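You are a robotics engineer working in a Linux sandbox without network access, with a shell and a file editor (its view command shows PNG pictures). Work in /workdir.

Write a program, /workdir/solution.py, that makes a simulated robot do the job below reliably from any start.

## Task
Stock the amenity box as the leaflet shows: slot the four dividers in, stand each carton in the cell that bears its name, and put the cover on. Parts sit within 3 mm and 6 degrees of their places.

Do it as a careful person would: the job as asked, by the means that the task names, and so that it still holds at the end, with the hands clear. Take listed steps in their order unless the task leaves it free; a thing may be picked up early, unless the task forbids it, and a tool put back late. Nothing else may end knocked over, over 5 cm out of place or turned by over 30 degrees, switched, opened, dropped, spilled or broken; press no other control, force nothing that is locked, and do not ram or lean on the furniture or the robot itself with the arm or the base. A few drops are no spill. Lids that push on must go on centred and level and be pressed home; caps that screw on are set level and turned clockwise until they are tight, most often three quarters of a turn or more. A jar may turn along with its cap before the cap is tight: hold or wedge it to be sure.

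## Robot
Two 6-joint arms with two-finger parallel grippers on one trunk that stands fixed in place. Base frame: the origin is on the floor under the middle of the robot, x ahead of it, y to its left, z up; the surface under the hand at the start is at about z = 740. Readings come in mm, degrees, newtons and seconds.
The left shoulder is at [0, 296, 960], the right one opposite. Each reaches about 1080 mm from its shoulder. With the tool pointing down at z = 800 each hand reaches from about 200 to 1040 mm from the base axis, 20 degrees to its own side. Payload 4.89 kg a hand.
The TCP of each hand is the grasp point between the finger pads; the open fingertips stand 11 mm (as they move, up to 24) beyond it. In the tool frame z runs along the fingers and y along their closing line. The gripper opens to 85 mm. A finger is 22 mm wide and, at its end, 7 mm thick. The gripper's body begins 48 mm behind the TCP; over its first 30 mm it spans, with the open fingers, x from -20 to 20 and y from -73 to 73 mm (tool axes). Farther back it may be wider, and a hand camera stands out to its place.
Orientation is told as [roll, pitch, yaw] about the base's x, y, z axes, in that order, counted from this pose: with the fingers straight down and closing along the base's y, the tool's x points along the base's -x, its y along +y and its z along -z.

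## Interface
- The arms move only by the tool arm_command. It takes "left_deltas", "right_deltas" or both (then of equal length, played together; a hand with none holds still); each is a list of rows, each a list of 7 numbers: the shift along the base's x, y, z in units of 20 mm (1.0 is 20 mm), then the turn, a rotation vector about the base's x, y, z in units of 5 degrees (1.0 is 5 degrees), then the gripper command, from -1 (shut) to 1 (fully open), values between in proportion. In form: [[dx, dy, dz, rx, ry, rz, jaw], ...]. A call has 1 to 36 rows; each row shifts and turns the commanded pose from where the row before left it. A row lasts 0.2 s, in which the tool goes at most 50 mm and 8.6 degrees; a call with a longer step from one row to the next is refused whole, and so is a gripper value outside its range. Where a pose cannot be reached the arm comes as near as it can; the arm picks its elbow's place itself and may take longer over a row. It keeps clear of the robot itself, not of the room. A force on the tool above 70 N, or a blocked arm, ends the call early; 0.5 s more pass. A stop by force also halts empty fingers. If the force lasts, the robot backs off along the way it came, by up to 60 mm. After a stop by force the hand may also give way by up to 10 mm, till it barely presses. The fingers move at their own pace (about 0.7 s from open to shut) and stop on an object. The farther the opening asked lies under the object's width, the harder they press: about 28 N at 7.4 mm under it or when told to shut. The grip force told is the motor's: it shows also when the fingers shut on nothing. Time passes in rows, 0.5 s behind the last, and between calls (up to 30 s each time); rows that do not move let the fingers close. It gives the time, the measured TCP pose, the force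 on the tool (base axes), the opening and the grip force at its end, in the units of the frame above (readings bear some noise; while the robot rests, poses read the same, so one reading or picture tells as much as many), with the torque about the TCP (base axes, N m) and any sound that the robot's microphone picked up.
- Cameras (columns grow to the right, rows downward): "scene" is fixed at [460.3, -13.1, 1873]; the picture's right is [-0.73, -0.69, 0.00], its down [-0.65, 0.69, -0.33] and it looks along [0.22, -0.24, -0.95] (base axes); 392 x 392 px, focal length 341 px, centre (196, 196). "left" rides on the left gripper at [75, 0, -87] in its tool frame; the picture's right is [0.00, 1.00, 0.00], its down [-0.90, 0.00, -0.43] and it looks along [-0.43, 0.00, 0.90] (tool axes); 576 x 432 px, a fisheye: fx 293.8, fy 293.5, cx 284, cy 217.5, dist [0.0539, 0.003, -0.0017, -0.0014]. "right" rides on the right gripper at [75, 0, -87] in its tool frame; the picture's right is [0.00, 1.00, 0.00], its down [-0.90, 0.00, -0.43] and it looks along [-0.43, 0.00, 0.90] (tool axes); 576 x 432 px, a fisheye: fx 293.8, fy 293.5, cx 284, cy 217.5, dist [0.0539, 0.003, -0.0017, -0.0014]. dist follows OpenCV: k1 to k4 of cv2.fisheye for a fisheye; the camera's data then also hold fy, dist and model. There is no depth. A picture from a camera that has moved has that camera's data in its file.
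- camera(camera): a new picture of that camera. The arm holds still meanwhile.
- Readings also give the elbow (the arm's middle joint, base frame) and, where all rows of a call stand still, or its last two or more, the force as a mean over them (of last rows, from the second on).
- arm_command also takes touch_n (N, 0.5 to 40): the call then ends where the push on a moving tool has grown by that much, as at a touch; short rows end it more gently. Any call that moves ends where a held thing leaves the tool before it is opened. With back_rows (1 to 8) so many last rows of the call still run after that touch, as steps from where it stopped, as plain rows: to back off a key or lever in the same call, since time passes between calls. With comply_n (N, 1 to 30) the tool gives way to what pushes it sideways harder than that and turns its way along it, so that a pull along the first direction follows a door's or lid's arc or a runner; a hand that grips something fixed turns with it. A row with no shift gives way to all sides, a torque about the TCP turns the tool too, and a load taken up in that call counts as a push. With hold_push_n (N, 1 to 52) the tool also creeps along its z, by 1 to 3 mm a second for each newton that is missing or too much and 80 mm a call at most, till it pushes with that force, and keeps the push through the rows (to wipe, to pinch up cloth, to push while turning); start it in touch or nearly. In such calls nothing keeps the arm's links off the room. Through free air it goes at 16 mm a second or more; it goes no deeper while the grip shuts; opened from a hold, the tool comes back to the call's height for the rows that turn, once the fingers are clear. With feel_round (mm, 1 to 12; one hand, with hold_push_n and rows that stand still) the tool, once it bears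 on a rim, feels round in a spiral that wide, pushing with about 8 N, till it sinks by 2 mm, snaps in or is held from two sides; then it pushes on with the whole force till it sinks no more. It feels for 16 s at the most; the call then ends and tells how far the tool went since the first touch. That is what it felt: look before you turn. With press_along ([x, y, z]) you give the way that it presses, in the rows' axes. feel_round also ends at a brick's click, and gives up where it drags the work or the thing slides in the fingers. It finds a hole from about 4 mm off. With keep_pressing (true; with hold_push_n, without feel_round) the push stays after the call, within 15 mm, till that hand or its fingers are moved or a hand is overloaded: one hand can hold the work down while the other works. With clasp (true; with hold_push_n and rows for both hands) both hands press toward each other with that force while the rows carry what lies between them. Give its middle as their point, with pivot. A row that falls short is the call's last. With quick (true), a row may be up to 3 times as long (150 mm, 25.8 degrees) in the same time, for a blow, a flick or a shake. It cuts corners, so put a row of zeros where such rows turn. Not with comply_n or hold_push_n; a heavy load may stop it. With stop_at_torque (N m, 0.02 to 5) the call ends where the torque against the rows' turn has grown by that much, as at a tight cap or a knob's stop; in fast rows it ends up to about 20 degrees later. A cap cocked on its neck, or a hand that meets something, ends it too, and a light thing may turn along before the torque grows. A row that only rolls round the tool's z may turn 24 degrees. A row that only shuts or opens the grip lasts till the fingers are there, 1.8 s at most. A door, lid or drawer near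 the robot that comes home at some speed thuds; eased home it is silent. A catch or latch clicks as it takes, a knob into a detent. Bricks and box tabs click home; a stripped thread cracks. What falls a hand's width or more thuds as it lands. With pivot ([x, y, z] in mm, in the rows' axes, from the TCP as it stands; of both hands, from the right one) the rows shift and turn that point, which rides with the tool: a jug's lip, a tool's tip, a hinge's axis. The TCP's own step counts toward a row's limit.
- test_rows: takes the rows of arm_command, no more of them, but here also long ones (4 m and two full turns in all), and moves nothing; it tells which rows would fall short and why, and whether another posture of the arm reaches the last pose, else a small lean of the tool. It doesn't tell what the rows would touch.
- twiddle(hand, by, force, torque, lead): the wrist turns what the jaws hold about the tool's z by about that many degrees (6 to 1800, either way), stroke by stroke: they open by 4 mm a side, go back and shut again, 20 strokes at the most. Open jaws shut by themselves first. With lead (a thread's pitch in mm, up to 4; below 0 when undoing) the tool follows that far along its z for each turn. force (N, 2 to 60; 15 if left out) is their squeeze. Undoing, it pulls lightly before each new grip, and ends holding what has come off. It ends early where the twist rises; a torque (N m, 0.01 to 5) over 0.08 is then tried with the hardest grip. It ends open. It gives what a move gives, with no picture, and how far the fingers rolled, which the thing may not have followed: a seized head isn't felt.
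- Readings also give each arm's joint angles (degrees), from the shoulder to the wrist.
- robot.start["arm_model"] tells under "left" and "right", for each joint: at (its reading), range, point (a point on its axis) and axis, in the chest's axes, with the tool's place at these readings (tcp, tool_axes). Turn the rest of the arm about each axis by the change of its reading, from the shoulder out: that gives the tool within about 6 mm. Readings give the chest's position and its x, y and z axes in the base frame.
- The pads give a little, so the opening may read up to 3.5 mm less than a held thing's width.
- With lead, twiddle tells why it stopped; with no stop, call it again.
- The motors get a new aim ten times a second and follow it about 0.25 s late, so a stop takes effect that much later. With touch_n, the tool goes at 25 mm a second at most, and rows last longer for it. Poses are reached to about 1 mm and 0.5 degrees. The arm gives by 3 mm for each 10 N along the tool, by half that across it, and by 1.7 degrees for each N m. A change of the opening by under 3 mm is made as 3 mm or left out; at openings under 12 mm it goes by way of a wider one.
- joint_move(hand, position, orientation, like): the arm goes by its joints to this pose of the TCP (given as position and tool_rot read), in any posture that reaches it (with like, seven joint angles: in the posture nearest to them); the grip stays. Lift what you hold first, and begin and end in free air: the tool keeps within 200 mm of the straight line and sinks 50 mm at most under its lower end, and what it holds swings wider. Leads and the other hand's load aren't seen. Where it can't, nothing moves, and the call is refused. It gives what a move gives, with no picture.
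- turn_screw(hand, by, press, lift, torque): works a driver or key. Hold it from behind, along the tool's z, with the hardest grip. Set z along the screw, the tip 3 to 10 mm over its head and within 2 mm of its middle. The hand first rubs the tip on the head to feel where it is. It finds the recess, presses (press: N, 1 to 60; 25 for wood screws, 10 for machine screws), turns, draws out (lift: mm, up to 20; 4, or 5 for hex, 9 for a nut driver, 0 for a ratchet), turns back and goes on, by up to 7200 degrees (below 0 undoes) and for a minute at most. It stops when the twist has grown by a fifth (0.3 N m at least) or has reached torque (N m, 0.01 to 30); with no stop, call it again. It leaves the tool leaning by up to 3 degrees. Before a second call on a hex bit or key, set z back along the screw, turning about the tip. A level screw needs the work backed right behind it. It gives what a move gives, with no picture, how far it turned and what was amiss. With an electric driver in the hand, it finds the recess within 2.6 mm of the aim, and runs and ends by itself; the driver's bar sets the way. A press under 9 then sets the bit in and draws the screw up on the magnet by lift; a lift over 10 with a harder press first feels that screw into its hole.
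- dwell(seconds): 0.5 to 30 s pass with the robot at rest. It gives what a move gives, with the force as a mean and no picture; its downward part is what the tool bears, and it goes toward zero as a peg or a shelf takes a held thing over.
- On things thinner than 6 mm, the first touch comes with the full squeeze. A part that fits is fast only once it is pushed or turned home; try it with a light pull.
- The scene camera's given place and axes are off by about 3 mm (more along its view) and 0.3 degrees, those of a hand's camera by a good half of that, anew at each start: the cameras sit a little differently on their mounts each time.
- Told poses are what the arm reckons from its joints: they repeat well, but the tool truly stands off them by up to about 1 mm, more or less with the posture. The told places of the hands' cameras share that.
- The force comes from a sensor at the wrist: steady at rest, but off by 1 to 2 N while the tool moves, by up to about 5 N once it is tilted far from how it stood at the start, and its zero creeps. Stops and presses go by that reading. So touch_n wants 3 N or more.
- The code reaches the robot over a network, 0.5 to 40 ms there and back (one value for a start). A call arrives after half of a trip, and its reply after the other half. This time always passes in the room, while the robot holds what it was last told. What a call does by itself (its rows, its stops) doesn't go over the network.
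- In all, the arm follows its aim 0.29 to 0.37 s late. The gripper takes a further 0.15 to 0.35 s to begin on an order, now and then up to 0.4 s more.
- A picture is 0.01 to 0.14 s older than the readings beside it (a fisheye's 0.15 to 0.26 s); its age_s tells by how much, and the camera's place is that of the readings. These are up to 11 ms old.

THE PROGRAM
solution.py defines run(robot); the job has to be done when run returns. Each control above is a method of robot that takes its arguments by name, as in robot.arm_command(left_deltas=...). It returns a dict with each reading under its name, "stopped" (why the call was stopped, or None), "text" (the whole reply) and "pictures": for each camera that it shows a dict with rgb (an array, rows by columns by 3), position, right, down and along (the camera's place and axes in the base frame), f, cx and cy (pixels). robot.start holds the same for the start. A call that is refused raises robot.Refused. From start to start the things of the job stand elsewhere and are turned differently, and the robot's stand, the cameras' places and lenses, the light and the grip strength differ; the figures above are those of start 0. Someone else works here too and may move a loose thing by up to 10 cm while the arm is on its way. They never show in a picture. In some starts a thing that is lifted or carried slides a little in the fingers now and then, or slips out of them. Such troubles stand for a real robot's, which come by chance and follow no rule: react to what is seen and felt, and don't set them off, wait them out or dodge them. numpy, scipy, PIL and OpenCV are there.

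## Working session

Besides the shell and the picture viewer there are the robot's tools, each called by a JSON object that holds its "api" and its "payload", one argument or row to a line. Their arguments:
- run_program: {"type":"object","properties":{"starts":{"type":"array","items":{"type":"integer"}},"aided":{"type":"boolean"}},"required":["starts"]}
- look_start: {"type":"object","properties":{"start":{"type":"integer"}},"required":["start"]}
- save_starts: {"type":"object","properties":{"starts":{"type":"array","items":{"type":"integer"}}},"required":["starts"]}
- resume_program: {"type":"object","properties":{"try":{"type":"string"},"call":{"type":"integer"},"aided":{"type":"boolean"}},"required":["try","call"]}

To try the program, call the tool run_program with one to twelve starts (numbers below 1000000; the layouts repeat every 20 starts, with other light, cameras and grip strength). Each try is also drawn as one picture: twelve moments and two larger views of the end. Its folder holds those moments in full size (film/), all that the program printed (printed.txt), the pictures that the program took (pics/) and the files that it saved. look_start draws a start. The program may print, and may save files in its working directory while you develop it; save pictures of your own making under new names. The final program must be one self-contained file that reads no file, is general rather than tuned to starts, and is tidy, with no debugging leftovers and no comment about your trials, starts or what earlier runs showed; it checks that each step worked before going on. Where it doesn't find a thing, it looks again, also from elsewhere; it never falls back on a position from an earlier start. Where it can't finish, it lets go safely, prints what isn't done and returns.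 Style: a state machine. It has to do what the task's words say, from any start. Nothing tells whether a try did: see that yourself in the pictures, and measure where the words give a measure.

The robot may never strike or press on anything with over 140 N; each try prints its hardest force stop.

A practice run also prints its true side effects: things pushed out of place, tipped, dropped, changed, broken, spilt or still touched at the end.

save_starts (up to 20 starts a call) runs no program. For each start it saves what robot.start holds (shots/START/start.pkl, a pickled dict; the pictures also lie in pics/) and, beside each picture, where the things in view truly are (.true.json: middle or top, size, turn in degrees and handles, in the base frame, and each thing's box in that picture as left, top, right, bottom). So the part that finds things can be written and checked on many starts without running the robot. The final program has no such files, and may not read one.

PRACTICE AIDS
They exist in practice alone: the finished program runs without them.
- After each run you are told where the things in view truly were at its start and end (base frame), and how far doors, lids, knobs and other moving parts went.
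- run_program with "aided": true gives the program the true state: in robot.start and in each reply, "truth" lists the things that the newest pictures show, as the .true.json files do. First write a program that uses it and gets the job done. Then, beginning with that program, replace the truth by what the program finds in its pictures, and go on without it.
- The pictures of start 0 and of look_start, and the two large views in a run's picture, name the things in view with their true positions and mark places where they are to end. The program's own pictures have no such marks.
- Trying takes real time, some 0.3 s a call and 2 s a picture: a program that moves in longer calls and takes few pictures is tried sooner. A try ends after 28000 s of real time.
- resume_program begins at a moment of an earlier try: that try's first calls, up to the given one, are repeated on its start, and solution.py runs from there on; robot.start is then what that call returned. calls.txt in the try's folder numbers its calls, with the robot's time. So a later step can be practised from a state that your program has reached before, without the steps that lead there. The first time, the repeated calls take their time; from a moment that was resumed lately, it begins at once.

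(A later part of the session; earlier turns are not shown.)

```bash
cd /workdir && cat src/c_see.py src/d_arm.py
```

```text
# ---------------------------------------------------------------- pictures

def sample(image, pixels):
    """Values of an image at (column, row) places of any array shape."""
    flat = pixels.reshape(-1, 2).astype(np.float32)
    padded = np.resize(flat, (-(-len(flat) // 512), 512, 2))
    values = cv2.remap(image, padded, None, cv2.INTER_LINEAR, borderMode=cv2.BORDER_CONSTANT)
    values = values.reshape(-1, *image.shape[2:])[:len(flat)]
    return values.reshape(pixels.shape[:-1] + image.shape[2:])


def hidden(eye, points, things):
    """Which of the points lie behind a block of these things, seen from the eye."""
    result = np.zeros(len(points), dtype=bool)
    for shape, where in things:
        local = inverse(where)
        start, way = transform(local, eye), transform(local, points) - transform(local, eye)
        way = np.where(np.abs(way) < 1e-9, 1e-9, way)
        for low, high in shape.blocks:
            first, second = (low + 0.3 - start) / way, (high - 0.3 - start) / way
            enter, leave = np.minimum(first, second).max(1), np.maximum(first, second).min(1)
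            result |= (enter < leave) & (enter < 1.0) & (leave > 0.0)
    return result


class View:
    """A hand camera's picture, with its lens and its colours set against the grey table."""

    def __init__(self, picture, width, grey=None, mount=np.zeros(3)):
        self.axes = np.array([picture["right"], picture["down"], picture["along"]], float)
        self.focal = np.array([picture["f"], picture.get("fy", picture["f"])])
        self.centre = np.array([picture["cx"], picture["cy"]])
        self.dist = picture.get("dist", np.zeros(4))
        self.hand = np.eye(4)
        self.hand[:3, :3] = Rotation.from_matrix(self.axes.T @ CAMERA_AXES).as_matrix()
        self.hand[:3, 3] = picture["position"] - self.hand[:3, :3] @ CAMERA_PLACE
        self.eye = transform(self.hand, CAMERA_PLACE + mount)
        self.image = cv2.GaussianBlur(picture["rgb"].astype(np.float32), (0, 0), 0.7)
        self.free = self._free_pixels(width)
        logs = np.log(self.image + 4.0)
        self.grey = self._table_grey(logs, grey)
        logs -= self.grey
        self.level = logs[..., 1]
        self.tint = logs[..., 0] - self.level, logs[..., 2] - self.level
        self._evidence = {}

    def project(self, points):
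        local = (np.asarray(points, float) - self.eye) @ self.axes.T
        radius = np.hypot(local[..., 0], local[..., 1]) + 1e-9
        angle = np.minimum(np.arctan2(radius, local[..., 2]), 1.6)
        bent = angle * np.polyval(np.r_[self.dist[::-1], 1.0], angle * angle)
        return self.centre + self.focal * local[..., :2] * (bent / radius)[..., None]

    def _free_pixels(self, width):
        """1 where the picture shows the room, 0 where it shows the gripper or the lens's rim."""
        rows, columns = self.image.shape[:2]
        free = np.zeros((rows, columns), np.uint8)
        cv2.circle(free, tuple(int(c) for c in self.centre), int(1.12 * self.focal[0]), 1, -1)
        free[:3], free[-3:], free[:, :3], free[:, -3:] = 0, 0, 0, 0
        for piece in gripper_pieces(width):
            outline = self.project(transform(self.hand, piece))
            cv2.fillConvexPoly(free, cv2.convexHull(np.round(outline).astype(np.int32)), 0)
        free[int(self.centre[1] + 0.6 * self.focal[1]):] = 0
        return free.astype(np.float32)

    def _table_grey(self, logs, earlier):
        """The table's log colour; the camera's earlier value serves where little of it shows."""
        xs, ys = np.meshgrid(np.arange(450.0, 1000.0, 5.0), np.arange(-600.0, 600.0, 5.0))
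        pixels = self.project(np.stack([xs, ys, np.full_like(xs, TABLE_Z)], -1)).reshape(-1, 2)
        values = sample(logs, pixels)[sample(self.free, pixels) > 0.99]
        cast = np.zeros(3) if earlier is None else earlier - earlier[1]
        tints = values - values[:, 1:2] - cast
        values = values[np.abs(tints).max(1, initial=0.0) < (0.3 if earlier is None else 0.12)]
        if len(values) >= 200:
            return np.median(values, axis=0)
        return np.median(logs.reshape(-1, 3), axis=0) if earlier is None else earlier

    def evidence(self, colour):
        """How well each pixel agrees with a colour, from 0 to 1."""
        if colour not in self._evidence:
            self._evidence[colour] = self._weigh(colour).astype(np.float32)
        return self._evidence[colour]

    def _weigh(self, colour):
        strength = np.hypot(*self.tint)
        if colour == "lit":
            return 2.5 * (self.level + self.tint[0])
        if colour == "paper":
            return cv2.dilate(ramp(strength, 0.25, 0.15) * ramp(self.level, 0.05, 0.25),
                              np.ones((3, 3)))
        if colour == "white":
            return ramp(strength, 0.28, 0.16) * ramp(self.level, 0.08, 0.36)
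        if colour == "black":
            return ramp(strength, 0.28, 0.16) * ramp(self.level, -0.3, -0.62)
        if colour == "table":
            return ramp(strength, 0.16, 0.09) * ramp(np.abs(self.level + 0.15), 0.62, 0.45)
        middle, span, least = HUES[colour]
        off = np.abs(wrap(np.degrees(np.arctan2(self.tint[1], self.tint[0])) - middle))
        return ramp(off, span + 3.0, span - 3.0) * ramp(strength, 0.6 * least, 1.3 * least)


def top_view(views, colour, z, xs, ys, screens):
    """The evidence for a colour on a level plane, blended from the views that see each spot."""
    grid = np.stack([*np.meshgrid(xs, ys, indexing="ij"), np.full((len(xs), len(ys)), z)], -1)
    total, weights = np.zeros(grid.shape[:2]), np.full(grid.shape[:2], 1e-9)
    for view in views:
        pixels = view.project(grid)
        free = view.free.copy()
        for shape, where in screens:
            points = np.concatenate([corners(cuboid) for cuboid in shape.blocks])
            outline = np.round(view.project(transform(where, points))).astype(np.int32)
            cv2.fillConvexPoly(free, cv2.convexHull(outline), 0.0)
        weight = sample(free, pixels) * (300.0 / np.linalg.norm(grid - view.eye, axis=-1)) ** 4
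        unprinted = cv2.morphologyEx(view.evidence(colour), cv2.MORPH_CLOSE, np.ones((5, 5)))
        total += weight * sample(unprinted, pixels)
        weights += weight
    return (total / weights).astype(np.float32)


def scan(views, sketch, area, cell, yaws, screens, barred):
    """Try a sketch at every place of a grid and every yaw; gives the best score and pose."""
    pad = int(max(np.hypot(*point) for *_, points in sketch for point in points) / cell) + 2
    xs, ys = (low + cell * np.arange(-pad, int((high - low) / cell) + 1 + pad)
              for low, high in area)
    maps = {key: top_view(views, *key, xs, ys, screens) for key in {part[:2] for part in sketch}}
    xs, ys = xs[pad:-pad], ys[pad:-pad]
    penalty = np.zeros((len(xs), len(ys)), np.float32)
    for spot, radius in barred:
        penalty[np.hypot(xs[:, None] - spot[0], ys[None, :] - spot[1]) < radius] = -2.0
    best = (-np.inf, None)
    for yaw in yaws:
        turn, score = pose(yaw=yaw)[:2, :2], penalty.copy()
        for colour, z, weight, points in sketch:
            part = np.zeros_like(score)
            for i, j in np.round(np.array(points) @ turn.T / cell).astype(int) + pad:
                part += maps[colour, z][i:i + len(xs), j:j + len(ys)]
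            score += part * (weight / len(points))
        i, j = np.unravel_index(score.argmax(), score.shape)
        if score[i, j] > best[0]:
            best = (float(score[i, j]), pose(xs[i], ys[j], TABLE_Z, yaw))
    return best


def around(where, radius):
    return [(middle - radius, middle + radius) for middle in where[:2, 3]]


def seek(views, sketch, area, yaws, screens=(), barred=(), lift=0.0):
    """The score (1 at best) and the pose of a sketch's best match within an area."""
    sketch = [(colour, TABLE_Z + lift + z, weight, points) for colour, z, weight, points in sketch]
    _, rough = scan(views, sketch, area, 4.0, yaws, screens, barred)
    yaws = yaw_of(rough) + np.arange(-6.0, 6.1, 1.0)
    score, found = scan(views, sketch, around(rough, 8.0), 1.0, yaws, screens, barred)
    return score, raised(found, lift)


class Fit:
    """A fitted pose, the share of the edges in view that bear it out, and its spread."""

    def __init__(self, where, support=0.0, count=0, spread=np.full(6, np.inf)):
        self.pose, self.support, self.count, self.spread = where, support, count, spread

    def sound(self, least):
        return self.support >= least and self.count >= 20


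def edges_in_view(view, shape, where, others):
    """The shape's edge points that the view shows, with their outward normals in the picture."""
    points, turn = transform(where, shape.points), where[:3, :3]
    faces = shape.faces @ turn.T
    sight = view.eye - points
    facing = np.einsum("nij,nj->ni", faces, sight / np.linalg.norm(sight, axis=1)[:, None])
    crease = (facing > 0).all(1) & ~shape.flat
    upper = faces[:, 0, 2] >= faces[:, 1, 2]
    first = shape.flat | np.where(crease, upper, facing[:, 0] > 0)
    outward = np.where(first[:, None], faces[:, 1], faces[:, 0])
    seen = np.where(shape.flat, facing[:, 0] > 0, (facing > 0).any(1))
    seen &= ~crease | ((facing.min(1) > 0.12) & (faces[:, :, 2].max(1) > 0.7))
    pixels = view.project(points)
    tangent = view.project(points + shape.along @ turn.T) - pixels
    normal = tangent[:, ::-1] * [1, -1] / (np.linalg.norm(tangent, axis=1)[:, None] + 1e-9)
    normal *= np.sign(np.sum(normal * (view.project(points + outward) - pixels), 1))[:, None]
    for offset in (-2.5, 2.5):
        seen &= sample(view.free, pixels + offset * normal) > 0.99
    seen[seen] = ~hidden(view.eye, points[seen], [(shape, where), *others])
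    for offset in (-1.2, 1.2):
        seen[seen] = ~hidden(view.eye, (points + offset * outward)[seen], others)
    colours = np.where(crease, "lit", shape.colours)
    return shape.points[seen], pixels[seen], normal[seen], colours[seen]


def match_edges(view, pixels, normals, colours, reach):
    """The strongest step out of each point's colour along its normal: offset and strength."""
    offsets = np.arange(-reach - 2.5, reach + 2.51, 0.5)
    lines = pixels[:, None] + offsets[None, :, None] * normals[:, None]
    profile = sample(view.image, lines) / np.exp(view.grey[1])
    contrast = np.linalg.norm(profile[:, 6:-4] - profile[:, 4:-6], axis=-1)
    drop = np.zeros_like(contrast)
    for colour in set(colours):
        cues = np.array([sample(view.evidence(cue), lines[colours == colour])
                         for cue in colour.split()])
        drop[colours == colour] = (cues[..., :-10] - cues[..., 10:]).max(0)
    offsets = offsets[5:-5]
    peak = np.zeros(contrast.shape, dtype=bool)
    peak[:, 1:-1] = (contrast[:, 1:-1] >= contrast[:, :-2]) & (contrast[:, 1:-1] > contrast[:, 2:])
    merit = np.sqrt(contrast) * ramp(drop, 0.05, 0.5) * peak * (sample(view.free, lines[:, 5:-5]) > 0.99)
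    best = np.clip((merit * (1 - 0.4 * (offsets / reach) ** 2)).argmax(1), 1, len(offsets) - 2)
    rows = np.arange(len(best))
    before, middle, after = (contrast[rows, best + k] for k in (-1, 0, 1))
    fine = np.clip(0.25 * (before - after) / np.minimum(before - 2 * middle + after, -1e-6), -0.3, 0.3)
    return offsets[best] + fine, ramp(merit[rows, best], 0.08, 0.3)


def fit_edges(views, shape, guess, leeway, others=(), reaches=(8, 5, 3, 2, 2)):
    """Fit a shape's edges to the views; leeway is how far each of the six axes may be off."""
    where, stiffness = guess, np.diag(1.0 / np.square(leeway))
    result = Fit(guess)
    for reach in reaches:
        misses, slopes, weights, creases = [], [], [], []
        for view in views:
            points, pixels, normals, colours = edges_in_view(view, shape, where, others)
            if len(points) < 5:
                continue
            miss, weight = match_edges(view, pixels, normals, colours, reach)
            moved = [view.project(transform(where @ step_pose(0.01 * axis), points))
                     for axis in np.eye(6)]
            slopes.append(np.sum((np.array(moved) - pixels) * normals, -1).T / 0.01)
            misses.append(miss)
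            weights.append(weight)
            creases.append(colours == "lit")
        if not misses:
            return Fit(guess)
        misses, slopes, weights, creases = map(np.concatenate, (misses, slopes, weights, creases))
        drift, step = step_of(inverse(guess) @ where), np.zeros(6)
        for scale in np.geomspace(reach, max(0.5, reach / 6), 6):
            trust = weights / (1 + ((misses - slopes @ step) / scale) ** 2) ** 2
            normal = slopes.T @ (trust[:, None] * slopes) + stiffness
            step = np.linalg.solve(normal, slopes.T @ (trust * misses) - stiffness @ drift)
        where = where @ step_pose(step)
        agree = (np.abs(misses - slopes @ step) < 1.0) & (weights > 0.2)
        result = Fit(where, agree.sum() / max(1, (agree | ~creases).sum()), int(agree.sum()),
                     np.sqrt(np.diag(np.linalg.inv(normal))))
    return result


def fit_nearby(views, shape, guess, leeway, others, shifts, good=0.8):
    """The best fit from several starts, shifted in the shape's own frame."""
    best = Fit(guess)
    for shift in shifts:
        fit = fit_edges(views, shape, guess @ pose(*shift), leeway, others)
        if fit.support * fit.count > best.support * best.count:
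            best = fit
        if best.support > good and best.spread[:2].max() < 0.6:
            break
    return best


# ---------------------------------------------------------------- the arms

class Arm:
    """One arm with its gripper and its camera."""

    def __init__(self, robot, side):
        self.robot, self.side = robot, side
        self.sign = 1.0 if side == "left" else -1.0
        self.shoulder = (np.array(robot.start["chest position"], float)
                         + robot.start["arm_model"][side]["point"][0])
        self.opening = FULL_OPENING
        self.mount = np.zeros(3)
        self.grey = None
        self._read(robot.start)
        self.aim = self.pose

    def _read(self, reply):
        self.pose = pose(*reply[f"{self.side}_position"], *reply[f"{self.side}_tool_rot"][::-1])
        self.force = np.array(reply[f"{self.side}_wrist_force"])
        self.width = reply[f"{self.side}_width"]
        self.grip = reply[f"{self.side}_gripper_force"]

    def _play(self, steps, **options):
        """Send steps as rows; gives the reason for a stop, or None."""
        jaw = float(np.clip(2 * self.opening / FULL_OPENING - 1, -1, 1))
        rows = [[*(step / ROW_UNITS).tolist(), jaw] for step in steps]
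        for first in range(0, len(rows), MAX_ROWS):
            deltas = {f"{self.side}_deltas": rows[first:first + MAX_ROWS]}
            reply = self.robot.arm_command(**deltas, **options)
            self._read(reply)
            if reply["stopped"]:
                return reply["stopped"]
        return None

    def move(self, *goals, stride=30.0, rest=0, **options):
        """Go through the poses. Rows shift the commanded pose, so that one is kept track of."""
        path = [self.aim]
        for goal in goals:
            path += between(path[-1], goal, stride)
        steps = [difference(after, before) for before, after in zip(path, path[1:])]
        stopped = self._play(steps + [np.zeros(6)] * rest, **options)
        self.aim = at_height(path[-1], self.pose[2, 3]) if stopped else path[-1]
        miss = difference(self.pose, self.aim)
        if np.linalg.norm(miss[:3]) > 2.5 or np.linalg.norm(miss[3:]) > 1.5:
            self.aim = self.pose
        else:
            self.aim = pose(*(0.15 * miss[:3])) @ self.aim
        return stopped

    def rise(self, height, **options):
        return self.move(raised(self.aim, height), **options)

    def feel(self, goal, force=5.0, stride=2.0):
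        """Go slowly to the goal, or until the hand touches something."""
        return self.move(goal, stride=stride, touch_n=force)

    def set_opening(self, opening):
        self.opening = opening
        self._play([np.zeros(6)] * 4)

    def trim(self, goal, length):
        """Step aside and back until a part of this length is lined up with the goal."""
        for attempt in range(8):
            if abs(np.radians(yaw_of(goal) - yaw_of(self.pose))) * length < 0.6 + 0.05 * attempt:
                break
            self.move(goal @ pose(yaw=(0.8 + 0.13 * attempt) * (-1) ** attempt), goal)
        for attempt in range(10):
            miss = difference(goal, self.pose)[:3] @ levelled(goal, 0.0)[:3, :3]
            if np.hypot(miss[0], miss[1] / 2) < 0.2 + 0.02 * attempt:
                break
            self.move(goal @ pose(yaw=100.0 * attempt) @ pose(x=1.8) @ pose(yaw=-100.0 * attempt), goal)

    def look(self):
        picture = self.robot.camera(camera=self.side)["pictures"][self.side]
        view = View(picture, self.width, self.grey, self.mount)
        self.grey = view.grey
        return view

    def calibrate(self, views):
        """Find how the camera sits on its mount from where it shows the open fingertips."""
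        fits = []
        for view in views:
            free, view.free = view.free, np.ones_like(view.free)
            fit = fit_edges([view], fingertips_shape(), view.hand, (4, 4, 4, 0.01, 0.01, 0.01),
                            reaches=(12, 8, 4, 2, 2))
            fits.append((fit.support, (inverse(view.hand) @ fit.pose)[:3, 3]))
            view.free = free
        support, offset = max(fits, key=lambda entry: entry[0])
        if support > 0.8:
            self.mount = self.mount - offset
            for view in views:
                view.eye = transform(view.hand, CAMERA_PLACE + self.mount)

    def overreach(self, hand):
        """By how much the arm is too short for a pose (below zero where it reaches)."""
        wrist = transform(hand, (0, 0, WRIST_HEIGHT)) - self.shoulder
        radius = max(np.hypot(*wrist[:2]), WRIST_ASIDE + 1.0)
        heading = np.arctan2(wrist[1], wrist[0]) + self.sign * np.arcsin(WRIST_ASIDE / radius)
        across = np.array([-np.sin(heading), np.cos(heading), 0.0])
        ahead = np.cross(across, hand[:3, 2])
        end = wrist - WRIST_AHEAD * ahead / np.linalg.norm(ahead)
        return float(np.linalg.norm(end - (end @ across) * across)) - ARM_LENGTH

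    def parking(self):
        return pose(420.0, self.sign * 500.0, TABLE_Z + 280.0)
```

```bash
cd /workdir && cat src/e_plan.py
```

```text
# ---------------------------------------------------------------- things and plans

class Thing:
    """A thing on the table, and its pose (None while unknown), which follows what carries it."""

    def __init__(self, name, shape):
        self.name, self.shape = name, shape
        self.carrier, self.local = None, None

    @property
    def known(self):
        return self.local is not None and getattr(self.carrier, "known", True)

    @property
    def pose(self):
        return self.local if self.carrier is None else self.carrier.pose @ self.local

    def put(self, where, carrier=None):
        self.carrier = carrier
        self.local = where if carrier is None else inverse(carrier.pose) @ where


class Part(Thing):
    """A thing that goes into the box, and the way it is handled."""

    offsets = (0.0,)        # places to grip, along the hand's x from the part's middle
    pitches = (0.0, 8.0, -8.0, 16.0, -16.0, 24.0, -24.0, 32.0, -32.0)
    bite = 10.0             # how far the fingertips reach below its top
    margin = 7.0            # gap at each finger on the way down
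    squeeze = 0.0           # opening to ask for the grip
    hover = RIM + 20.0      # height of its underside over the table, above its seat
    lead = 0.0              # shift along the hand's x that shows it and the box best
    play = (0.5, 2.0, 1.5, 0.3, 0.5, 1.0)

    def __init__(self, name, shape, seat):
        super().__init__(name, shape)
        self.seat, self.show = seat, seat
        self.top, self.across = shape.blocks[-1][1, 2], np.ptp(shape.blocks[-1][:, 1])
        self.seated = False
        self.tries = 0


class Divider(Part):
    hover = RIM + 8.0
    play = (6.0, 0.7, 1.0, 0.1, 0.2, 0.5)

    def __init__(self, name, size, seat):
        super().__init__(name, divider_shape(size), seat)
        self.show = seat.copy()
        if size == LONG_DIVIDER:
            self.offsets, self.lead = (-70.0,), -22.0
            self.show[1, 3] = 0.0
        else:
            self.lead = -28.0
            self.show[0, 3] *= 0.65


class Carton(Part):
    squeeze = 18.0
    play = (6.0, 1.0, 2.0, 0.3, 3.0, 1.0)

    def __init__(self, name, colour, column, row):
        size = SHORT_CARTON if column else LONG_CARTON
        seat = pose(column * END_COLUMN, row * ROW_PITCH, FLOOR)
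        super().__init__(f"{name} carton", carton_shape(size, colour), seat)
        self.colour = colour
        self.offsets = (0.0, 8.0, -8.0) if column else (0.0, 20.0, -20.0, 40.0, -40.0)


class Cover(Part):
    pitches = (0.0,)
    bite = 16.0
    margin = 10.0
    hover = RIM + 24.0
    lead = 35.0
    play = (4.0, 0.5, 3.0, 0.2, 2.0, 3.0)

    def __init__(self):
        super().__init__("cover", cover_shape(), pose(z=FLOOR, yaw=90.0))


class Grasp:
    """Which arm takes a part, the hand's pose in the part's frame, and the part's turn in its seat."""

    def __init__(self, arm, hand, turn):
        self.arm, self.hand, self.turn = arm, hand, turn


def solids(things):
    return [(thing.shape, thing.pose) for thing in things]


def part_balls(shape, held):
    """Points (as balls, hand frame) along the lower edges of a held part."""
    low, high = shape.blocks[0]
    xs, ys = (np.linspace(low[k], high[k], int((high[k] - low[k]) / 15) + 2) for k in (0, 1))
    outline = lattice(xs, ys[[0, -1]]) + lattice(xs[[0, -1]], ys)
    points = transform(held, [(x, y, 0.0) for x, y in outline])
    return np.c_[points, np.zeros(len(points))]


def clearance(balls, hands, obstacles):
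    """The least gap between balls that ride on the hand, at these poses, and the obstacles."""
    centres = np.concatenate([transform(hand, balls[:, :3]) for hand in hands])
    radii = np.tile(balls[:, 3], len(hands))
    least = (centres[:, 2] - radii).min() - TABLE_Z
    for shape, where in obstacles:
        local = transform(inverse(where), centres)
        for low, high in shape.blocks:
            outside = np.maximum(low - local, local - high)
            gaps = np.linalg.norm(np.maximum(outside, 0), axis=1) + np.minimum(outside.max(1), 0)
            least = min(least, (gaps - radii).min())
    return float(least)


def plan_grasp(arms, part, seat, obstacles):
    """The best grasp that is clear and in reach both where the part stands and at its seat."""
    balls = gripper_balls(part.across + 2 * part.margin)
    options = []
    for arm, offset, pitch, flip, turn in itertools.product(
            arms, part.offsets, part.pitches, (0.0, 180.0), (0.0, 180.0)):
        depth = part.bite - 7.0 * abs(np.sin(np.radians(pitch)))
        hand = (pose(yaw=flip) @ pose(offset, 0.0, part.top - depth, pitch=pitch)
                @ pose(z=tip_reach(part.across)))
        taking, leaving = part.pose @ hand, seat @ pose(yaw=turn) @ hand
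        yaws = np.abs([yaw_of(taking), yaw_of(leaving)])
        if yaws.max() > MAX_YAW or max(arm.overreach(raised(taking, 45.0)),
                                       arm.overreach(raised(leaving, 45.0))) > 0:
            continue
        cost = (abs(pitch) + 0.25 * abs(offset - part.offsets[0]) + 0.03 * yaws.sum()
                + 0.01 * abs(yaw_of(taking) - yaw_of(leaving)) + 12.0 * arms.index(arm))
        options.append((cost, taking, Grasp(arm, hand, turn)))
    best, least = None, np.inf
    for cost, taking, grasp in sorted(options, key=lambda option: option[0]):
        if cost >= least:
            break
        gap = clearance(balls, [taking, raised(taking, 40.0)], obstacles)
        cost += 5.0 * max(0.0, 4.0 - gap)
        if gap > -3.0 and cost < least:
            best, least = grasp, cost
    return best


def plan_route(start, goal, balls, obstacles):
    """Poses that lead to the goal: straight if that is clear, else over or round what is in the way."""
    ends = [clearance(balls, [end], obstacles) for end in (start, goal)]
    best, widest = None, -np.inf
    for rise, detour in ((None, 0), (0, 0), (25, 0), (50, 0), (0, 80), (25, 80), (50, 160), (100, 160)):
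        route = [goal]
        if rise is not None:
            z = max(start[2, 3], goal[2, 3]) + rise
            route = [at_height(start, z), at_height(goal, z), goal]
            if detour:
                legs = between(route[0], route[1], 5.0)
                route.insert(1, pose(x=-detour) @ legs[len(legs) // 2])
        level = [start, goal] if rise is None else route[:-1]
        path = [step for leg in zip(level, level[1:]) for step in between(*leg, 12.0, 4.0)]
        gap = clearance(balls, [level[0], *path], obstacles)
        if gap >= (min(12.0, *ends) - 0.5 if rise is None else 10.0):
            return route
        if gap > widest:
            best, widest = route, gap
    return best
```

```bash
cd /workdir && cat src/f_job.py src/z_dev.py dbg.py lg.sh
```

```text
# ---------------------------------------------------------------- the job

WORK_AREA = ((280.0, 1120.0), (-720.0, 720.0))
ON_TABLE = (8.0, 8.0, 0.7, 0.15, 0.15, 8.0)
SHIFTS = ((0, 0), (0, 9), (0, -9), (9, 0), (-9, 0))
MAX_TRIES = 8


class State(enum.Enum):
    SURVEY = enum.auto()
    CHOOSE = enum.auto()
    APPROACH = enum.auto()
    SEARCH = enum.auto()
    GRASP = enum.auto()
    CARRY = enum.auto()
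    INSERT = enum.auto()
    CHECK = enum.auto()
    DROPPED = enum.auto()
    FINISH = enum.auto()
    DONE = enum.auto()


class Job:
    """The state machine: each state has a method that does its step and names the next state."""

    def __init__(self, robot):
        self.left, self.right = Arm(robot, "left"), Arm(robot, "right")
        self.leaflet = Thing("leaflet", leaflet_shape())
        self.box = Thing("box", box_shape())
        self.stand = Thing("stand", stand_shape())
        self.dividers = [
            Divider("first long divider", LONG_DIVIDER, pose(0.0, GROOVE_Y, FLOOR)),
            Divider("second long divider", LONG_DIVIDER, pose(0.0, -GROOVE_Y, FLOOR)),
            Divider("first short divider", SHORT_DIVIDER, pose(-GROOVE_X, 0.0, FLOOR, 90.0)),
            Divider("second short divider", SHORT_DIVIDER, pose(GROOVE_X, 0.0, FLOOR, 90.0))]
        for divider, (y, _) in zip(self.dividers, STAND_SLOTS):
            divider.carrier, divider.local = self.stand, pose(0.0, y, STAND_SEAT)
        self.cartons = [Carton(*cell) for cell in CELLS]
        self.cover = Cover()
        self.parts = [*self.dividers, *self.cartons, self.cover]
        self.part, self.grasp, self.arm = None, None, self.left

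    def run(self):
        state = State.SURVEY
        while state is not State.DONE:
            state = getattr(self, f"on_{state.name.lower()}")()

    # ------------------------------------------------------------ seeing

    def others(self, *left_out):
        things = [self.leaflet, self.box, self.stand, *self.parts]
        return solids(thing for thing in things if thing.known and thing not in left_out)

    def sketch_of(self, thing):
        if thing is self.box:
            return box_sketch([n for n, carton in enumerate(self.cartons) if carton.seated])
        if thing is self.stand:
            return stand_sketch([n for n, part in enumerate(self.dividers) if part.carrier is thing])
        return thing.shape.sketch

    def fit(self, thing, views, guess, shifts=((0.0, 0.0),)):
        """Fit a standing thing near a guess; what it carries goes along and hides its edges."""
        before = thing.local, thing.carrier
        thing.put(guess)
        fit = fit_nearby(views, thing.shape, guess, ON_TABLE, self.others(thing), shifts)
        thing.local, thing.carrier = before
        fit.pose = levelled(fit.pose, guess[2, 3])
        return fit

    def discover(self, thing, views, area, least=0.4):
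        """Search an area for a thing; spots taken by other things are left out."""
        fixed = [t for t in (self.leaflet, self.box, self.stand, self.cover)
                 if t is not thing and t.known]
        barred = [(transform(t.pose, (x, 0, 0))[:2], 20.0) for t in self.cartons
                  if t is not thing and t.known and t.shape.size[0] == thing.shape.size[0]
                  for x in np.linspace(-0.5, 0.5, 7) * t.shape.size[0]]
        yaws = np.arange(0.0, 180.0 if thing in self.parts else 360.0, 5.0)
        best = Fit(None)
        for _ in range(4):
            score, where = seek(views, self.sketch_of(thing), area, yaws, solids(fixed), barred)
            if score < 0.4:
                break
            fit = self.fit(thing, views, where, SHIFTS)
            best = max(best, fit, key=lambda found: found.support * min(found.count, 60))
            if best.sound(0.75):
                break
            barred.append((where[:2, 3], 25.0))
        if best.sound(least):
            thing.put(best.pose)
        return best.sound(least)

    def locate(self, thing, view):
        """Find a thing where it was, or nearby if it has been moved."""
        fit = self.fit(thing, [view], thing.pose)
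        if fit.sound(0.55):
            thing.put(fit.pose)
            return True
        return self.discover(thing, [view], around(thing.pose, 130.0), least=0.55)

    def measure_held(self, view):
        """Fit the held part in the picture; it may have slid along the fingers."""
        part = self.part
        for slide in (0.0, 5.0, -5.0, 10.0, -10.0, 15.0, -15.0):
            guess = view.hand @ part.local @ pose(x=slide)
            fit = fit_edges([view], part.shape, guess, part.play, reaches=(10, 6, 3, 2, 2))
            if fit.support > 0.55 and fit.spread[0] < 0.6:
                part.local = inverse(view.hand) @ fit.pose
                return True
        return False

    # ------------------------------------------------------------ moving

    def travel(self, arm, goal, rest=3):
        """Go to a pose clear of everything, with what the hand holds."""
        balls = gripper_balls(max(arm.width, arm.opening))
        load = [part for part in self.parts if part.carrier is arm]
        for part in load:
            balls = np.r_[balls, part_balls(part.shape, part.local)]
        route = plan_route(arm.aim, goal, balls, self.others(*load))
        return arm.move(*route, rest=rest)

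    def take_turn(self, arm):
        """Clear the way for one arm."""
        other = self.right if arm is self.left else self.left
        if np.linalg.norm(difference(other.parking(), other.pose)[:3]) > 20.0:
            self.travel(other, other.parking(), rest=0)
        self.arm = arm

    def holding(self):
        return self.arm.grip > 3.0 and self.arm.width > max(2.0, self.part.squeeze + 1.0)

    def hand_at(self, seat):
        """The hand's pose that brings the held part to a pose in the box."""
        return self.box.pose @ seat @ pose(yaw=self.grasp.turn) @ inverse(self.part.local)

    # ------------------------------------------------------------ states

    def on_survey(self):
        views = []
        for arm, spots in ((self.left, (pose(450, 250, 1080), pose(680, 200, 1100, pitch=-15))),
                           (self.right, (pose(450, -350, 1080), pose(700, -350, 1090, pitch=-15)))):
            self.take_turn(arm)
            own = []
            for spot in spots:
                self.travel(arm, spot)
                own.append(arm.look())
            arm.calibrate(own)
            views += own
        score, where = seek(views, self.leaflet.shape.sketch, ((600, 1100), (-400, 400)),
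                            np.arange(-40.0, 41.0, 4.0))
        if score > 0.4:
            self.leaflet.put(where)
        if not (self.discover(self.box, views, WORK_AREA) and self.discover(self.stand, views, WORK_AREA)):
            return State.FINISH
        for part in (self.cover, *self.cartons):
            self.discover(part, views, WORK_AREA)
        return State.CHOOSE

    def on_choose(self):
        self.part = next((part for part in self.parts if not part.seated), None)
        if self.part is None or self.part.tries >= MAX_TRIES:
            return State.FINISH
        self.part.tries += 1
        return State.APPROACH if self.part.known else State.SEARCH

    def on_search(self):
        return State.FINISH

    def on_approach(self):
        """Come down over the part in two stages, looking at each, as it may have been moved."""
        part = self.part
        for height in (45.0, part.bite + 8.0):
            arms = [self.left, self.right] if part.pose[1, 3] > 60.0 else [self.right, self.left]
            self.grasp = plan_grasp(arms, part, self.box.pose @ part.seat, self.others(part))
            if self.grasp is None:
                return State.FINISH
            self.take_turn(self.grasp.arm)
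            self.arm.opening = part.across + 2 * part.margin
            before = part.pose
            self.travel(self.arm, raised(before @ self.grasp.hand, height))
            if not self.locate(part.carrier or part, self.arm.look()):
                return State.SEARCH
            if np.linalg.norm(difference(part.pose, before)[:3]) > 12.0:
                return State.CHOOSE
        return State.GRASP

    def on_grasp(self):
        arm, part = self.arm, self.part
        goal = part.pose @ self.grasp.hand
        arm.move(at_height(goal, arm.aim[2, 3]))
        if arm.feel(goal, force=6.0):
            arm.rise(30.0)
            return State.CHOOSE
        arm.set_opening(part.squeeze)
        if not self.holding():
            arm.set_opening(part.across + 2 * part.margin)
            arm.rise(30.0)
            return State.CHOOSE
        part.put(part.pose, arm)
        arm.rise(20.0, stride=5.0)
        return State.CARRY

    def on_carry(self):
        """Bring the part over its seat, and measure it and the box in one picture."""
        arm, part = self.arm, self.part
        spot = self.hand_at(at_height(part.show, part.hover))
        if self.holding():
            self.travel(arm, pose(*(part.lead * levelled(spot, 0.0)[:3, 0])) @ spot)
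        if not self.holding():
            return State.DROPPED
        view = arm.look()
        self.measure_held(view)
        self.locate(self.box, view)
        return State.INSERT

    def on_insert(self):
        arm, part = self.arm, self.part
        goal = self.hand_at(part.seat)
        above = raised(goal, part.hover - FLOOR - 4.0)
        arm.move(above)
        if part not in self.cartons:
            arm.trim(above, part.shape.size[:2].max())
        arm.feel(at_height(arm.aim, goal[2, 3] - 6.0), force=5.0, stride=1.5)
        if not self.holding():
            return State.DROPPED
        if arm.pose[2, 3] > goal[2, 3] + 2.5:
            arm.move(above, stride=5.0)
            part.tries += 1
            return State.CARRY if part.tries < MAX_TRIES else State.FINISH
        arm.set_opening(part.across + 7.0)
        part.put(self.box.pose @ part.seat, self.box)
        arm.rise(40.0, stride=6.0, rest=3)
        return State.CHECK

    def on_check(self):
        part = self.part
        view = self.arm.look()
        fit_edges([view], part.shape, part.pose, ON_TABLE, self.others(part))
        part.seated = True
        return State.CHOOSE

    def on_dropped(self):
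        self.part.put(None)
        self.arm.rise(80.0, rest=3)
        self.arm.look()
        self.part.seated = True
        return State.CHOOSE

    def on_finish(self):
        for arm in (self.arm, self.right if self.arm is self.left else self.left):
            self.travel(arm, arm.parking(), rest=0)
        missing = [part.name for part in self.parts if not part.seated]
        print("Not done: " + ", ".join(missing) if missing else "The box is stocked and covered.")
        return State.DONE


def run(robot):
    Job(robot).run()


# ================================================================ development logging
import pickle as _pk
_LOG = []
_print = print
_TXT = open("log.txt", "w") if __name__ != "offline" else None
def print(*a):
    _print(*a, file=_TXT, flush=True)
    if not str(a[0]).startswith(("  ", "==")): _print(*a)
_f = lambda P: " ".join("%.1f" % v for v in (*P[:3, 3], *angles_of(P)))
_NPIC = [0]
def _wrap_state(name):
    fn = getattr(Job, name)
    def w(self):
        nxt = fn(self)
        print(f"== {name} {self.part.name if self.part else ''} -> {nxt.name}")
        if name == "on_survey":
            for t in (self.leaflet, self.box, self.stand, *self.cartons, self.cover):
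                print("   ", t.name, _f(t.pose) if t.local is not None else None)
        return nxt
    setattr(Job, name, w)
for _n in [n for n in dir(Job) if n.startswith("on_")]:
    _wrap_state(_n)
_play0 = Arm._play
def _play(self, steps, **o):
    s = _play0(self, steps, **o)
    print(f"  {self.side[0]} n{len(steps)} {o or ''} -> {_f(self.pose)} F{self.force.tolist()} T{self._T} w{self.width} g{self.grip} t{self._t}", ("STOP" + ("" if "as much as was asked" in s else " " + s)) if s else "")
    return s
Arm._play = _play
_read0 = Arm._read
def _read(self, r):
    _read0(self, r); self._t = r["t"]; self._T = r[f"{self.side}_ft_torque"]
Arm._read = _read
_look0 = Arm.look
def _look(self):
    v = _look0(self); v.n = _NPIC[0]; _NPIC[0] += 1
    _LOG.append(("look", v.n, self.side, self.width, v.grey, self.mount.copy()))
    print(f"  look {v.n}")
    return v
Arm.look = _look
_fit0 = fit_edges
def fit_edges(views, shape, guess, leeway, others=(), reaches=(8, 5, 3, 2, 2)):
    r = _fit0(views, shape, guess, leeway, others, reaches)
    _LOG.append(("fit", [v.n for v in views], tuple(shape.size), shape.colours[0], guess, leeway, [(np.array(s.blocks), p) for s, p in others], reaches, r.pose, r.support))
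    print(f"  fit#{len(_LOG)-1} v{[v.n for v in views]} {shape.size[0]:.0f} {shape.colours[0]} sup {r.support:.2f} n{r.count} at {_f(r.pose)} d {np.round(step_of(inverse(guess) @ r.pose), 1).tolist()} sx {r.spread[0]:.2f}")
    return r
_init0 = Job.__init__
_JOB = []
def _init(self, robot):
    _init0(self, robot); _JOB.append(self)
Job.__init__ = _init
class _Spy:
    def __init__(s, r): s._r = r
    def __getattr__(s, k): return getattr(s._r, k)
    def camera(s, **k):
        o = s._r.camera(**k)
        tr = o.get("truth")
        if tr:
            if isinstance(tr, dict): tr = tr.get("things", tr)
            _LOG.append(("truth", _NPIC[0], tr))
            p = _JOB[0].part if _JOB else None
            if p is not None:
                key = " ".join(p.name.split()[-2:])
                print("  truth", [(t["centre"], t["yaw"], t["tilt"]) for t in tr if key in t["name"] or t["name"] == "amenity box"])
        return o
_run0 = run
def run(robot):
    try:
        _run0(_Spy(robot))
    finally:
        _pk.dump(_LOG, open("log.pkl", "wb"))
import numpy as np, cv2, json, core as S
from cam import load
def mkview(f,w=85.2,grey=None):
    c=load(f)
    if 'dist' in c: c['dist']=np.array(c['dist'])
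    v=S.View(c,w,grey); v.rgb=c['rgb']; return v
def draw(view,shape,P,others=(),sc=2,im=None,reach=2):
    if im is None: im=cv2.resize(view.rgb[:,:,::-1],None,fx=sc,fy=sc,interpolation=cv2.INTER_CUBIC)
    pts,px,n,col=S.edges_in_view(view,shape,P,others)
    if len(pts)<1: return im
    miss,w=S.match_edges(view,px,n,col,reach)
    for p,m,ww in zip(px,miss,w):
        c=(0,255,0) if abs(m)<1 and ww>0.2 else ((0,0,255) if ww>0.2 else (255,0,255))
        q=(p+0.5)*sc-0.5
        cv2.circle(im,(int(round(q[0]*16)),int(round(q[1]*16))),12,c,-1,cv2.LINE_AA,4)
    return im
def show(P): 
    from scipy.spatial.transform import Rotation as R
    return np.round(np.r_[P[:3,3],R.from_matrix(P[:3,:3]).as_euler('xyz',degrees=True)],2).tolist()
import pickle,glob,os
class Run:
    def __init__(s,d):
        d=sorted(glob.glob('runs/'+d+'*'))[-1] if not os.path.isdir(d) else d
        s.d=d;s.log=pickle.load(open(d+'/log.pkl','rb'))
        s.files=[f for f in sorted(glob.glob(d+'/pics/*.png'),key=lambda f:int(os.path.basename(f).split('_')[0])) if not os.path.basename(f).startswith('000')]
        s.looks={e[1]:e for e in s.log if e[0]=='look'}
        s.truth={e[1]:e[2] for e in s.log if e[0]=='truth'}
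    def view(s,n):
        e=s.looks[n];c=load(s.files[n]);c['dist']=np.array(c['dist'])
        m=[x for x in s.looks.values() if x[2]==e[2]][-1][5]
        v=S.View(c,e[3],e[4],m);v.rgb=c['rgb'];v.n=n;return v
    def fit(s,k):
        _,vs,size,col,guess,lee,oth,reaches,P,sup=s.log[k]
        size=tuple(float(x) for x in size)
        sh=(S.box_shape() if size[0]==335 else S.cover_shape() if size[0]==137 else S.stand_shape() if size[0]==90 else S.divider_shape(size) if size[1]==5 else S.carton_shape(size,col.split()[0]))
        O=[]
        for b,p in oth:
            o=S.Shape((0,0,0));o.blocks=list(b);O.append((o,p))
        return [s.view(n) for n in vs],sh,guess,lee,O,reaches,P
    def drawfit(s,k,sc=1.5,refit=False):
        V,sh,g,lee,O,re,P=s.fit(k)
        if refit: P=S.fit_edges(V,sh,g,lee,O,re).pose
        im=draw(V[0],sh,P,O,sc);cv2.putText(im,f'{s.d[5:]} fit{k} v{V[0].n}',(5,15),0,.5,(0,255,255),1);return im
def sheet(ims,cols,out='v/m.png'):
    ims=list(ims)
    while len(ims)%cols: ims.append(np.zeros_like(ims[0]))
    cv2.imwrite(out,np.vstack([np.hstack(ims[i:i+cols]) for i in range(0,len(ims),cols)]))
# usage: lg.sh rundir from-pattern nlines
awk -v pat="$2" -v n="$3" '$0~pat&&!p{p=1} p&&c<n&&!/look/&&!(/^  [lr] n[123] /){c++; print}' runs/$1/log.txt | sed -e 's/ T\[[^]]*\]//; s/ t[0-9.]* *$//; s/\.0\b//g; s/, /,/g; s/{.touch_n.: \([0-9]*\)}/T\1/' | cut -c1-150
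```

View /workdir/start0/pics/000_left.png

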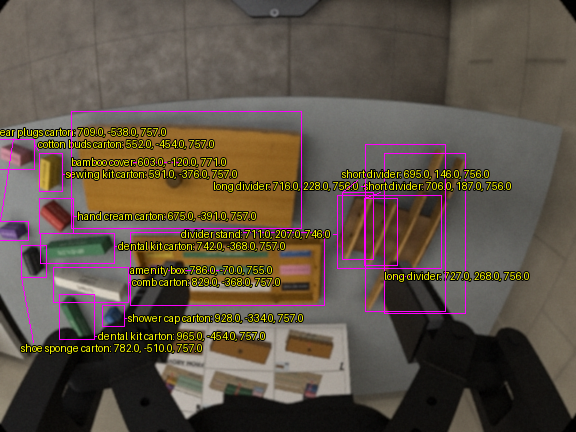

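```bash
cd /workdir && ls runs runs/012_start4 runs/012_start4/film && sh lg.sh 012_start4 "on_grasp" 60
```

```text
runs:
002_start0
003_start0
005_start20
006_start21
007_start100
007_start101
007_start102
007_start103
007_start104
007_start105
007_start106
007_start107
007_start108
007_start109
008_start0
009_start0
010_start0
011_start0
012_start1
012_start2
012_start3
012_start4
012_start5
012_start6
012_start7
012_start8

runs/012_start4:
calls.txt
film
film.png
log.pkl
log.txt
pics
printed.txt
solution.py

runs/012_start4/film:
00_0s.png
01_11s.png
02_33s.png
03_43s.png
04_57s.png
05_71s.png
06_89s.png
07_99s.png
08_111s.png
09_124s.png
10_138s.png
11_151s.png
== on_grasp first long divider -> CARRY
  l n20  -> 792.2 -97.7 813 89.1 0 0.2 F[0.5,0.1,0.2] w4.8 g36.2
  truth [([794,-4,755],-91,0),([675,353,756],23,0),([793,-27,788],89,1)]
  fit#55 v[6] 311 wood lit sup 0.91 n86 at 793.2 -27.1 777.3 88.9 0.1 0.1 d [0.6,-0.2,0,0,-0,0.1] sx 0.19
  fit#56 v[6] 335 wood sup 0.70 n244 at 794.4 -4 739.5 -91.4 0 -0.1 d [-0.8,1.1,-0.5,-0.1,0,-0.2] sx 0.08
== on_carry first long divider -> INSERT
  l n22 T5 -> 811.6 -75.3 783.3 88.7 -0.2 0 F[0.4,-0.5,0.6] w4.8 g36.5 t56.8 STOP
  l n4  -> 811.6 -75.3 783.3 88.7 -0.2 0 F[0.6,-0.5,0] w12 g0
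  l n10  -> 811.6 -75.1 822.6 88.7 -0.2 0 F[0.7,0,-0.8] w12 g0
== on_insert first long divider -> CHECK
  truth [([794,-4,755],-91,0),([675,353,756],23,0),([813,-5,758],89,0)]
  fit#59 v[7] 311 wood lit sup 0.84 n167 at 813.4 -4.1 747.7 -91.5 -0 -0 d [-0.3,0.5,0.2,-0,-0,-0.1] sx 0.21
== on_check first long divider -> CHOOSE
== on_choose second long divider -> APPROACH
  l n18  -> 610.8 325.1 825.7 22.8 0.2 0 F[0.8,-0.4,-0.6] w18.8 g0
  truth [([794,-4,755],-91,0),([675,353,756],23,0),([813,-5,758],89,0)]
  fit#62 v[8] 90 wood sup 0.90 n108 at 698.5 294.3 739.1 22.4 0 -0 d [-0.7,0.2,-0.9,-0,0,-0.1] sx 0.28
  l n4  -> 609.8 325.3 799 22.8 0.2 0 F[0.4,-0.4,-0.4] w18.8 g0.1
  truth [([794,-4,755],-91,0),([675,353,756],23,0),([813,-5,758],89,0)]
  fit#65 v[9] 90 wood sup 0.98 n86 at 698.9 294.2 739.4 22.5 0 -0 d [0.2,-0.3,-0.6,-0,0,0.1] sx 0.44
== on_approach second long divider -> GRASP
  l n10 T6 -> 609.9 325.4 781.6 22.8 0.2 0 F[0.3,-0.3,-0.2] w18.8 g0
  l n4  -> 610 325.4 781.6 22.8 0.2 0 F[0.6,0.2,-0.1] w4.8 g36.3
  l n4  -> 609.8 325.5 800.9 22.8 0.2 0 F[1.1,0,-0.6] w4.8 g36.4
== on_grasp second long divider -> CARRY
  l n22  -> 792.3 -97.5 814.3 88.9 0.2 0 F[1.1,-0.5,-0.1] w4.8 g36
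  truth [([794,-4,755],-91,0),([794,-27,789],89,0),([813,-5,758],89,0)]
  fit#68 v[10] 311 wood lit sup 0.97 n92 at 793.9 -26.9 777.8 88.7 -0 0 d [0.7,0.1,0.1,-0,-0,0.1] sx 0.19
  fit#69 v[10] 335 wood sup 0.65 n223 at 794.4 -4.2 739.5 -91.4 0 -0 d [0.2,-0.1,-0.5,-0,0,0] sx 0.08
== on_carry second long divider -> INSERT
  l n22 T5 -> 774.1 -74.4 804.3 88.9 0.5 -0 F[0.6,0.7,-0.7] w4.8 g36.2 t90.6 STOP
== on_insert second long divider -> CARRY
  l n4  -> 792.8 -97 814.4 88.9 0.6 -0.1 F[0.6,-0.5,-0.1] w4.8 g36
  truth [([794,-4,755],-91,0),([794,-27,788],89,1),([813,-5,758],89,0)]
  fit#72 v[11] 311 wood lit sup 0.96 n91 at 794.1 -26.9 777.4 88.7 0.3 -0 d [-0,0,0.1,-0,-0,0] sx 0.19
  fit#73 v[11] 335 wood sup 0.64 n222 at 794.3 -4.3 739.4 -91.4 0 -0 d [0.1,-0.1,-0.6,-0,0,-0] sx 0.07
== on_carry second long divider -> INSERT
  l n22 T5 -> 773.9 -74.5 803.7 88.7 0.2 -0.2 F[0.2,0.9,0] w4.8 g36.5 t101.9 STOP
== on_insert second long divider -> CARRY
  l n4  -> 792.6 -97.2 813.9 88.7 0.3 -0.2 F[0.9,-0.2,-0.4] w4.8 g36.6
  truth [([794,-4,755],-91,0),([794,-27,788],89,1),([813,-5,758],89,0)]
  fit#76 v[12] 311 wood lit sup 0.96 n91 at 794.5 -26.7 778 88.5 0.1 -0.2 d [0,0,0.2,-0,0,0] sx 0.18
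  fit#77 v[12] 335 wood sup 0.65 n226 at 794.4 -4.3 739.7 -91.3 0 -0 d [0,0.1,-0.3,-0,0,0.1] sx 0.07
== on_carry second long divider -> INSERT
  l n22 T5 -> 774.4 -74.3 802.4 88.7 0.3 -0.2 F[-0.1,0,-0.6] w4.8 g36.3 t108.4 STOP
== on_insert second long divider -> CARRY
  l n4  -> 792.7 -96.8 814.2 88.7 0.3 -0.2 F[0.2,-0.3,-0.2] w4.8 g36.2
  truth [([794,-4,755],-91,0),([794,-27,788],89,1),([813,-5,758],89,0)]
  fit#80 v[13] 311 wood lit sup 0.94 n89 at 794.7 -26.4 778.3 88.5 0 -0.2 d [0,-0,0.2,0,0,-0] sx 0.19
  fit#81 v[13] 335 wood sup 0.64 n224 at 794.3 -4.4 739.5 -91.3 0 -0.1 d [0.1,-0.2,-0.5,-0.1,0,0] sx 0.07
== on_carry second long divider -> INSERT
  l n22 T5 -> 774.2 -74.3 802.3 88.9 0.3 -0.1 F[0.9,0.7,-0.2] w4.8 g36.2 t117.9 STOP
== on_insert second long divider -> CARRY
  l n4  -> 792.6 -97.4 814 88.9 0.4 -0.2 F[0.5,-0.1,-0.4] w4.8 g36.2
  truth [([794,-4,755],-91,0),([794,-27,787],89,1),([813,-5,758],89,0)]
  fit#84 v[14] 311 wood lit sup 0.97 n92 at 794.5 -27.2 777.8 88.7 0.2 -0.1 d [0,0,0.2,-0,0,0] sx 0.18
  fit#85 v[14] 335 wood sup 0.64 n224 at 794.8 -4.4 739.7 -91.5 0 -0.1 d [0,0.5,-0.3,-0.1,0,-0.2] sx 0.07
== on_carry second long divider -> INSERT
  l n22 T5 -> 774.6 -74.7 801.1 88.7 0.4 0.1 F[0.3,-0.3,0.2] w4.8 g36 t126.8 STOP
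== on_insert second long divider -> CARRY
```

```bash
cd /workdir && grep -n -E "^==|truth|STOP" runs/012_start2/log.txt | cut -c1-190 | sed -e 's/ T\[[^]]*\]//; s/\.0\b//g; s/, /,/g' | head -70; head -c 1500 shots/0/pics/000_left.true.json
```

```text
49:== on_survey  -> CHOOSE
63:== on_choose first long divider -> APPROACH
66:  truth [([780,-91,755],-91,0),([714,292,756],14,0),([724,251,756],14,0)]
70:  truth [([780,-91,755],-91,0),([714,292,756],14,0),([724,251,756],14,0)]
73:== on_approach first long divider -> GRASP
78:== on_grasp first long divider -> CARRY
80:  truth [([780,-91,755],-91,0),([714,292,756],14,0),([780,-69,780],-90,6)]
84:== on_carry first long divider -> INSERT
92:  l n22 {'touch_n': 5} -> 799.6 -20 800.5 -90.9 -0.6 0.2 F[-0.3,0.8,1.2] w4.9 g36.9 t63.6 STOP
94:== on_insert first long divider -> CARRY
96:  truth [([780,-94,755],-91,0),([714,292,756],14,0),([780,-68,781],-91,5)]
100:== on_carry first long divider -> INSERT
106:  l n22 {'touch_n': 5} -> 800.2 -23.3 800.6 -90.7 -0.4 -0 F[-0.4,0.2,0.5] w4.9 g37.2 t73.5 STOP
108:== on_insert first long divider -> CARRY
110:  truth [([780,-94,755],-91,0),([714,292,756],14,0),([780,-70,782],-91,5)]
114:== on_carry first long divider -> INSERT
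118:  l n22 {'touch_n': 5} -> 799.8 -24 800.3 -90.5 -0.3 0.1 F[-0.6,0.8,1.6] w4.9 g37.1 t81.3 STOP
120:== on_insert first long divider -> CARRY
122:  truth [([780,-96,755],-91,0),([714,292,756],14,0),([780,-71,782],-90,4)]
126:== on_carry first long divider -> INSERT
128:  l n22 {'touch_n': 5} -> 799.9 -25.4 800.3 -90.5 -0.2 0.1 F[-0.3,0.7,0.5] w4.9 g37.6 t87.3 STOP
130:== on_insert first long divider -> CARRY
132:  truth [([780,-97,755],-91,0),([714,292,756],14,0),([781,-73,782],-90,4)]
136:== on_carry first long divider -> INSERT
141:  l n22 {'touch_n': 5} -> 800.6 -26.3 800.2 -90.5 -0.2 -0 F[-0.5,0.7,2.3] w4.9 g36.9 t96 STOP
143:== on_insert first long divider -> CARRY
145:  truth [([780,-98,755],-90,0),([714,292,756],14,0),([781,-74,782],-90,4)]
149:== on_carry first long divider -> INSERT
152:  l n22 {'touch_n': 5} -> 800 -27.4 800.3 -90.5 -0.1 0.1 F[0.2,0.1,0.3] w4.9 g36.9 t102.9 STOP
154:== on_insert first long divider -> CARRY
156:  truth [([781,-99,755],-90,0),([714,292,756],14,0),([781,-75,782],-90,4)]
160:== on_carry first long divider -> INSERT
164:  l n22 {'touch_n': 5} -> 800.2 -27.9 800.4 -90.5 -0.2 -0 F[-0.2,-0.1,0.4] w4.9 g37.3 t110.5 STOP
166:== on_insert first long divider -> FINISH
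170:== on_finish first long divider -> DONE
{"time_s": 0.0, "things": [{"name": "amenity box", "centre": [786.0, -70.0, 755.0], "size": [335.0, 137.0, 30.0], "yaw": -89.0, "tilt": 0, "foot_top_z": [740.0, 769.0], "box": [130, 232, 324, 305]}, {"name": "long divider", "centre": [727.0, 268.0, 756.0], "size": [311.0, 5.0, 22.0], "yaw": -15.0, "tilt": 0, "foot_top_z": [745.0, 767.0], "box": [384, 153, 465, 313]}, {"name": "short divider", "centre": [706.0, 187.0, 756.0], "size": [113.0, 5.0, 22.0], "yaw": -15.0, "tilt": 0, "foot_top_z": [745.0, 767.0], "box": [364, 198, 397, 265]}, {"name": "long divider", "centre": [716.0, 228.0, 756.0], "size": [311.0, 5.0, 22.0], "yaw": -15.0, "tilt": 0, "foot_top_z": [745.0, 767.0], "box": [365, 144, 445, 311]}, {"name": "short divider", "centre": [695.0, 146.0, 756.0], "size": [113.0, 5.0, 22.0], "yaw": -15.0, "tilt": 0, "foot_top_z": [745.0, 767.0], "box": [342, 192, 373, 259]}, {"name": "shower cap carton", "centre": [928.0, -334.0, 757.0], "size": [55.0, 22.0, 34.0], "yaw": 20.0, "tilt": 0, "foot_top_z": [740.0, 774.0], "box": [102, 305, 124, 326]}, {"name": "cotton buds carton", "centre": [552.0, -454.0, 757.0], "size": [55.0, 22.0, 34.0], "yaw": 68.0, "tilt": 0, "foot_top_z": [740.0, 774.0], "box": [-1, 139, 34, 169]}, {"name": "shoe sponge carton", "centre": [782.0, -510.0, 757.0], "size": [55.0, 22.0, 34.0], "yaw": -4.0, "tilt": 0, "foot_top_z": [740.0, 774.0], "box": [21, 245, 46, 277]}, {"name": "dental kit carton", "centre": [742.0, -368.0, 757.0], "size": [160.0, 22.0, 34.
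```

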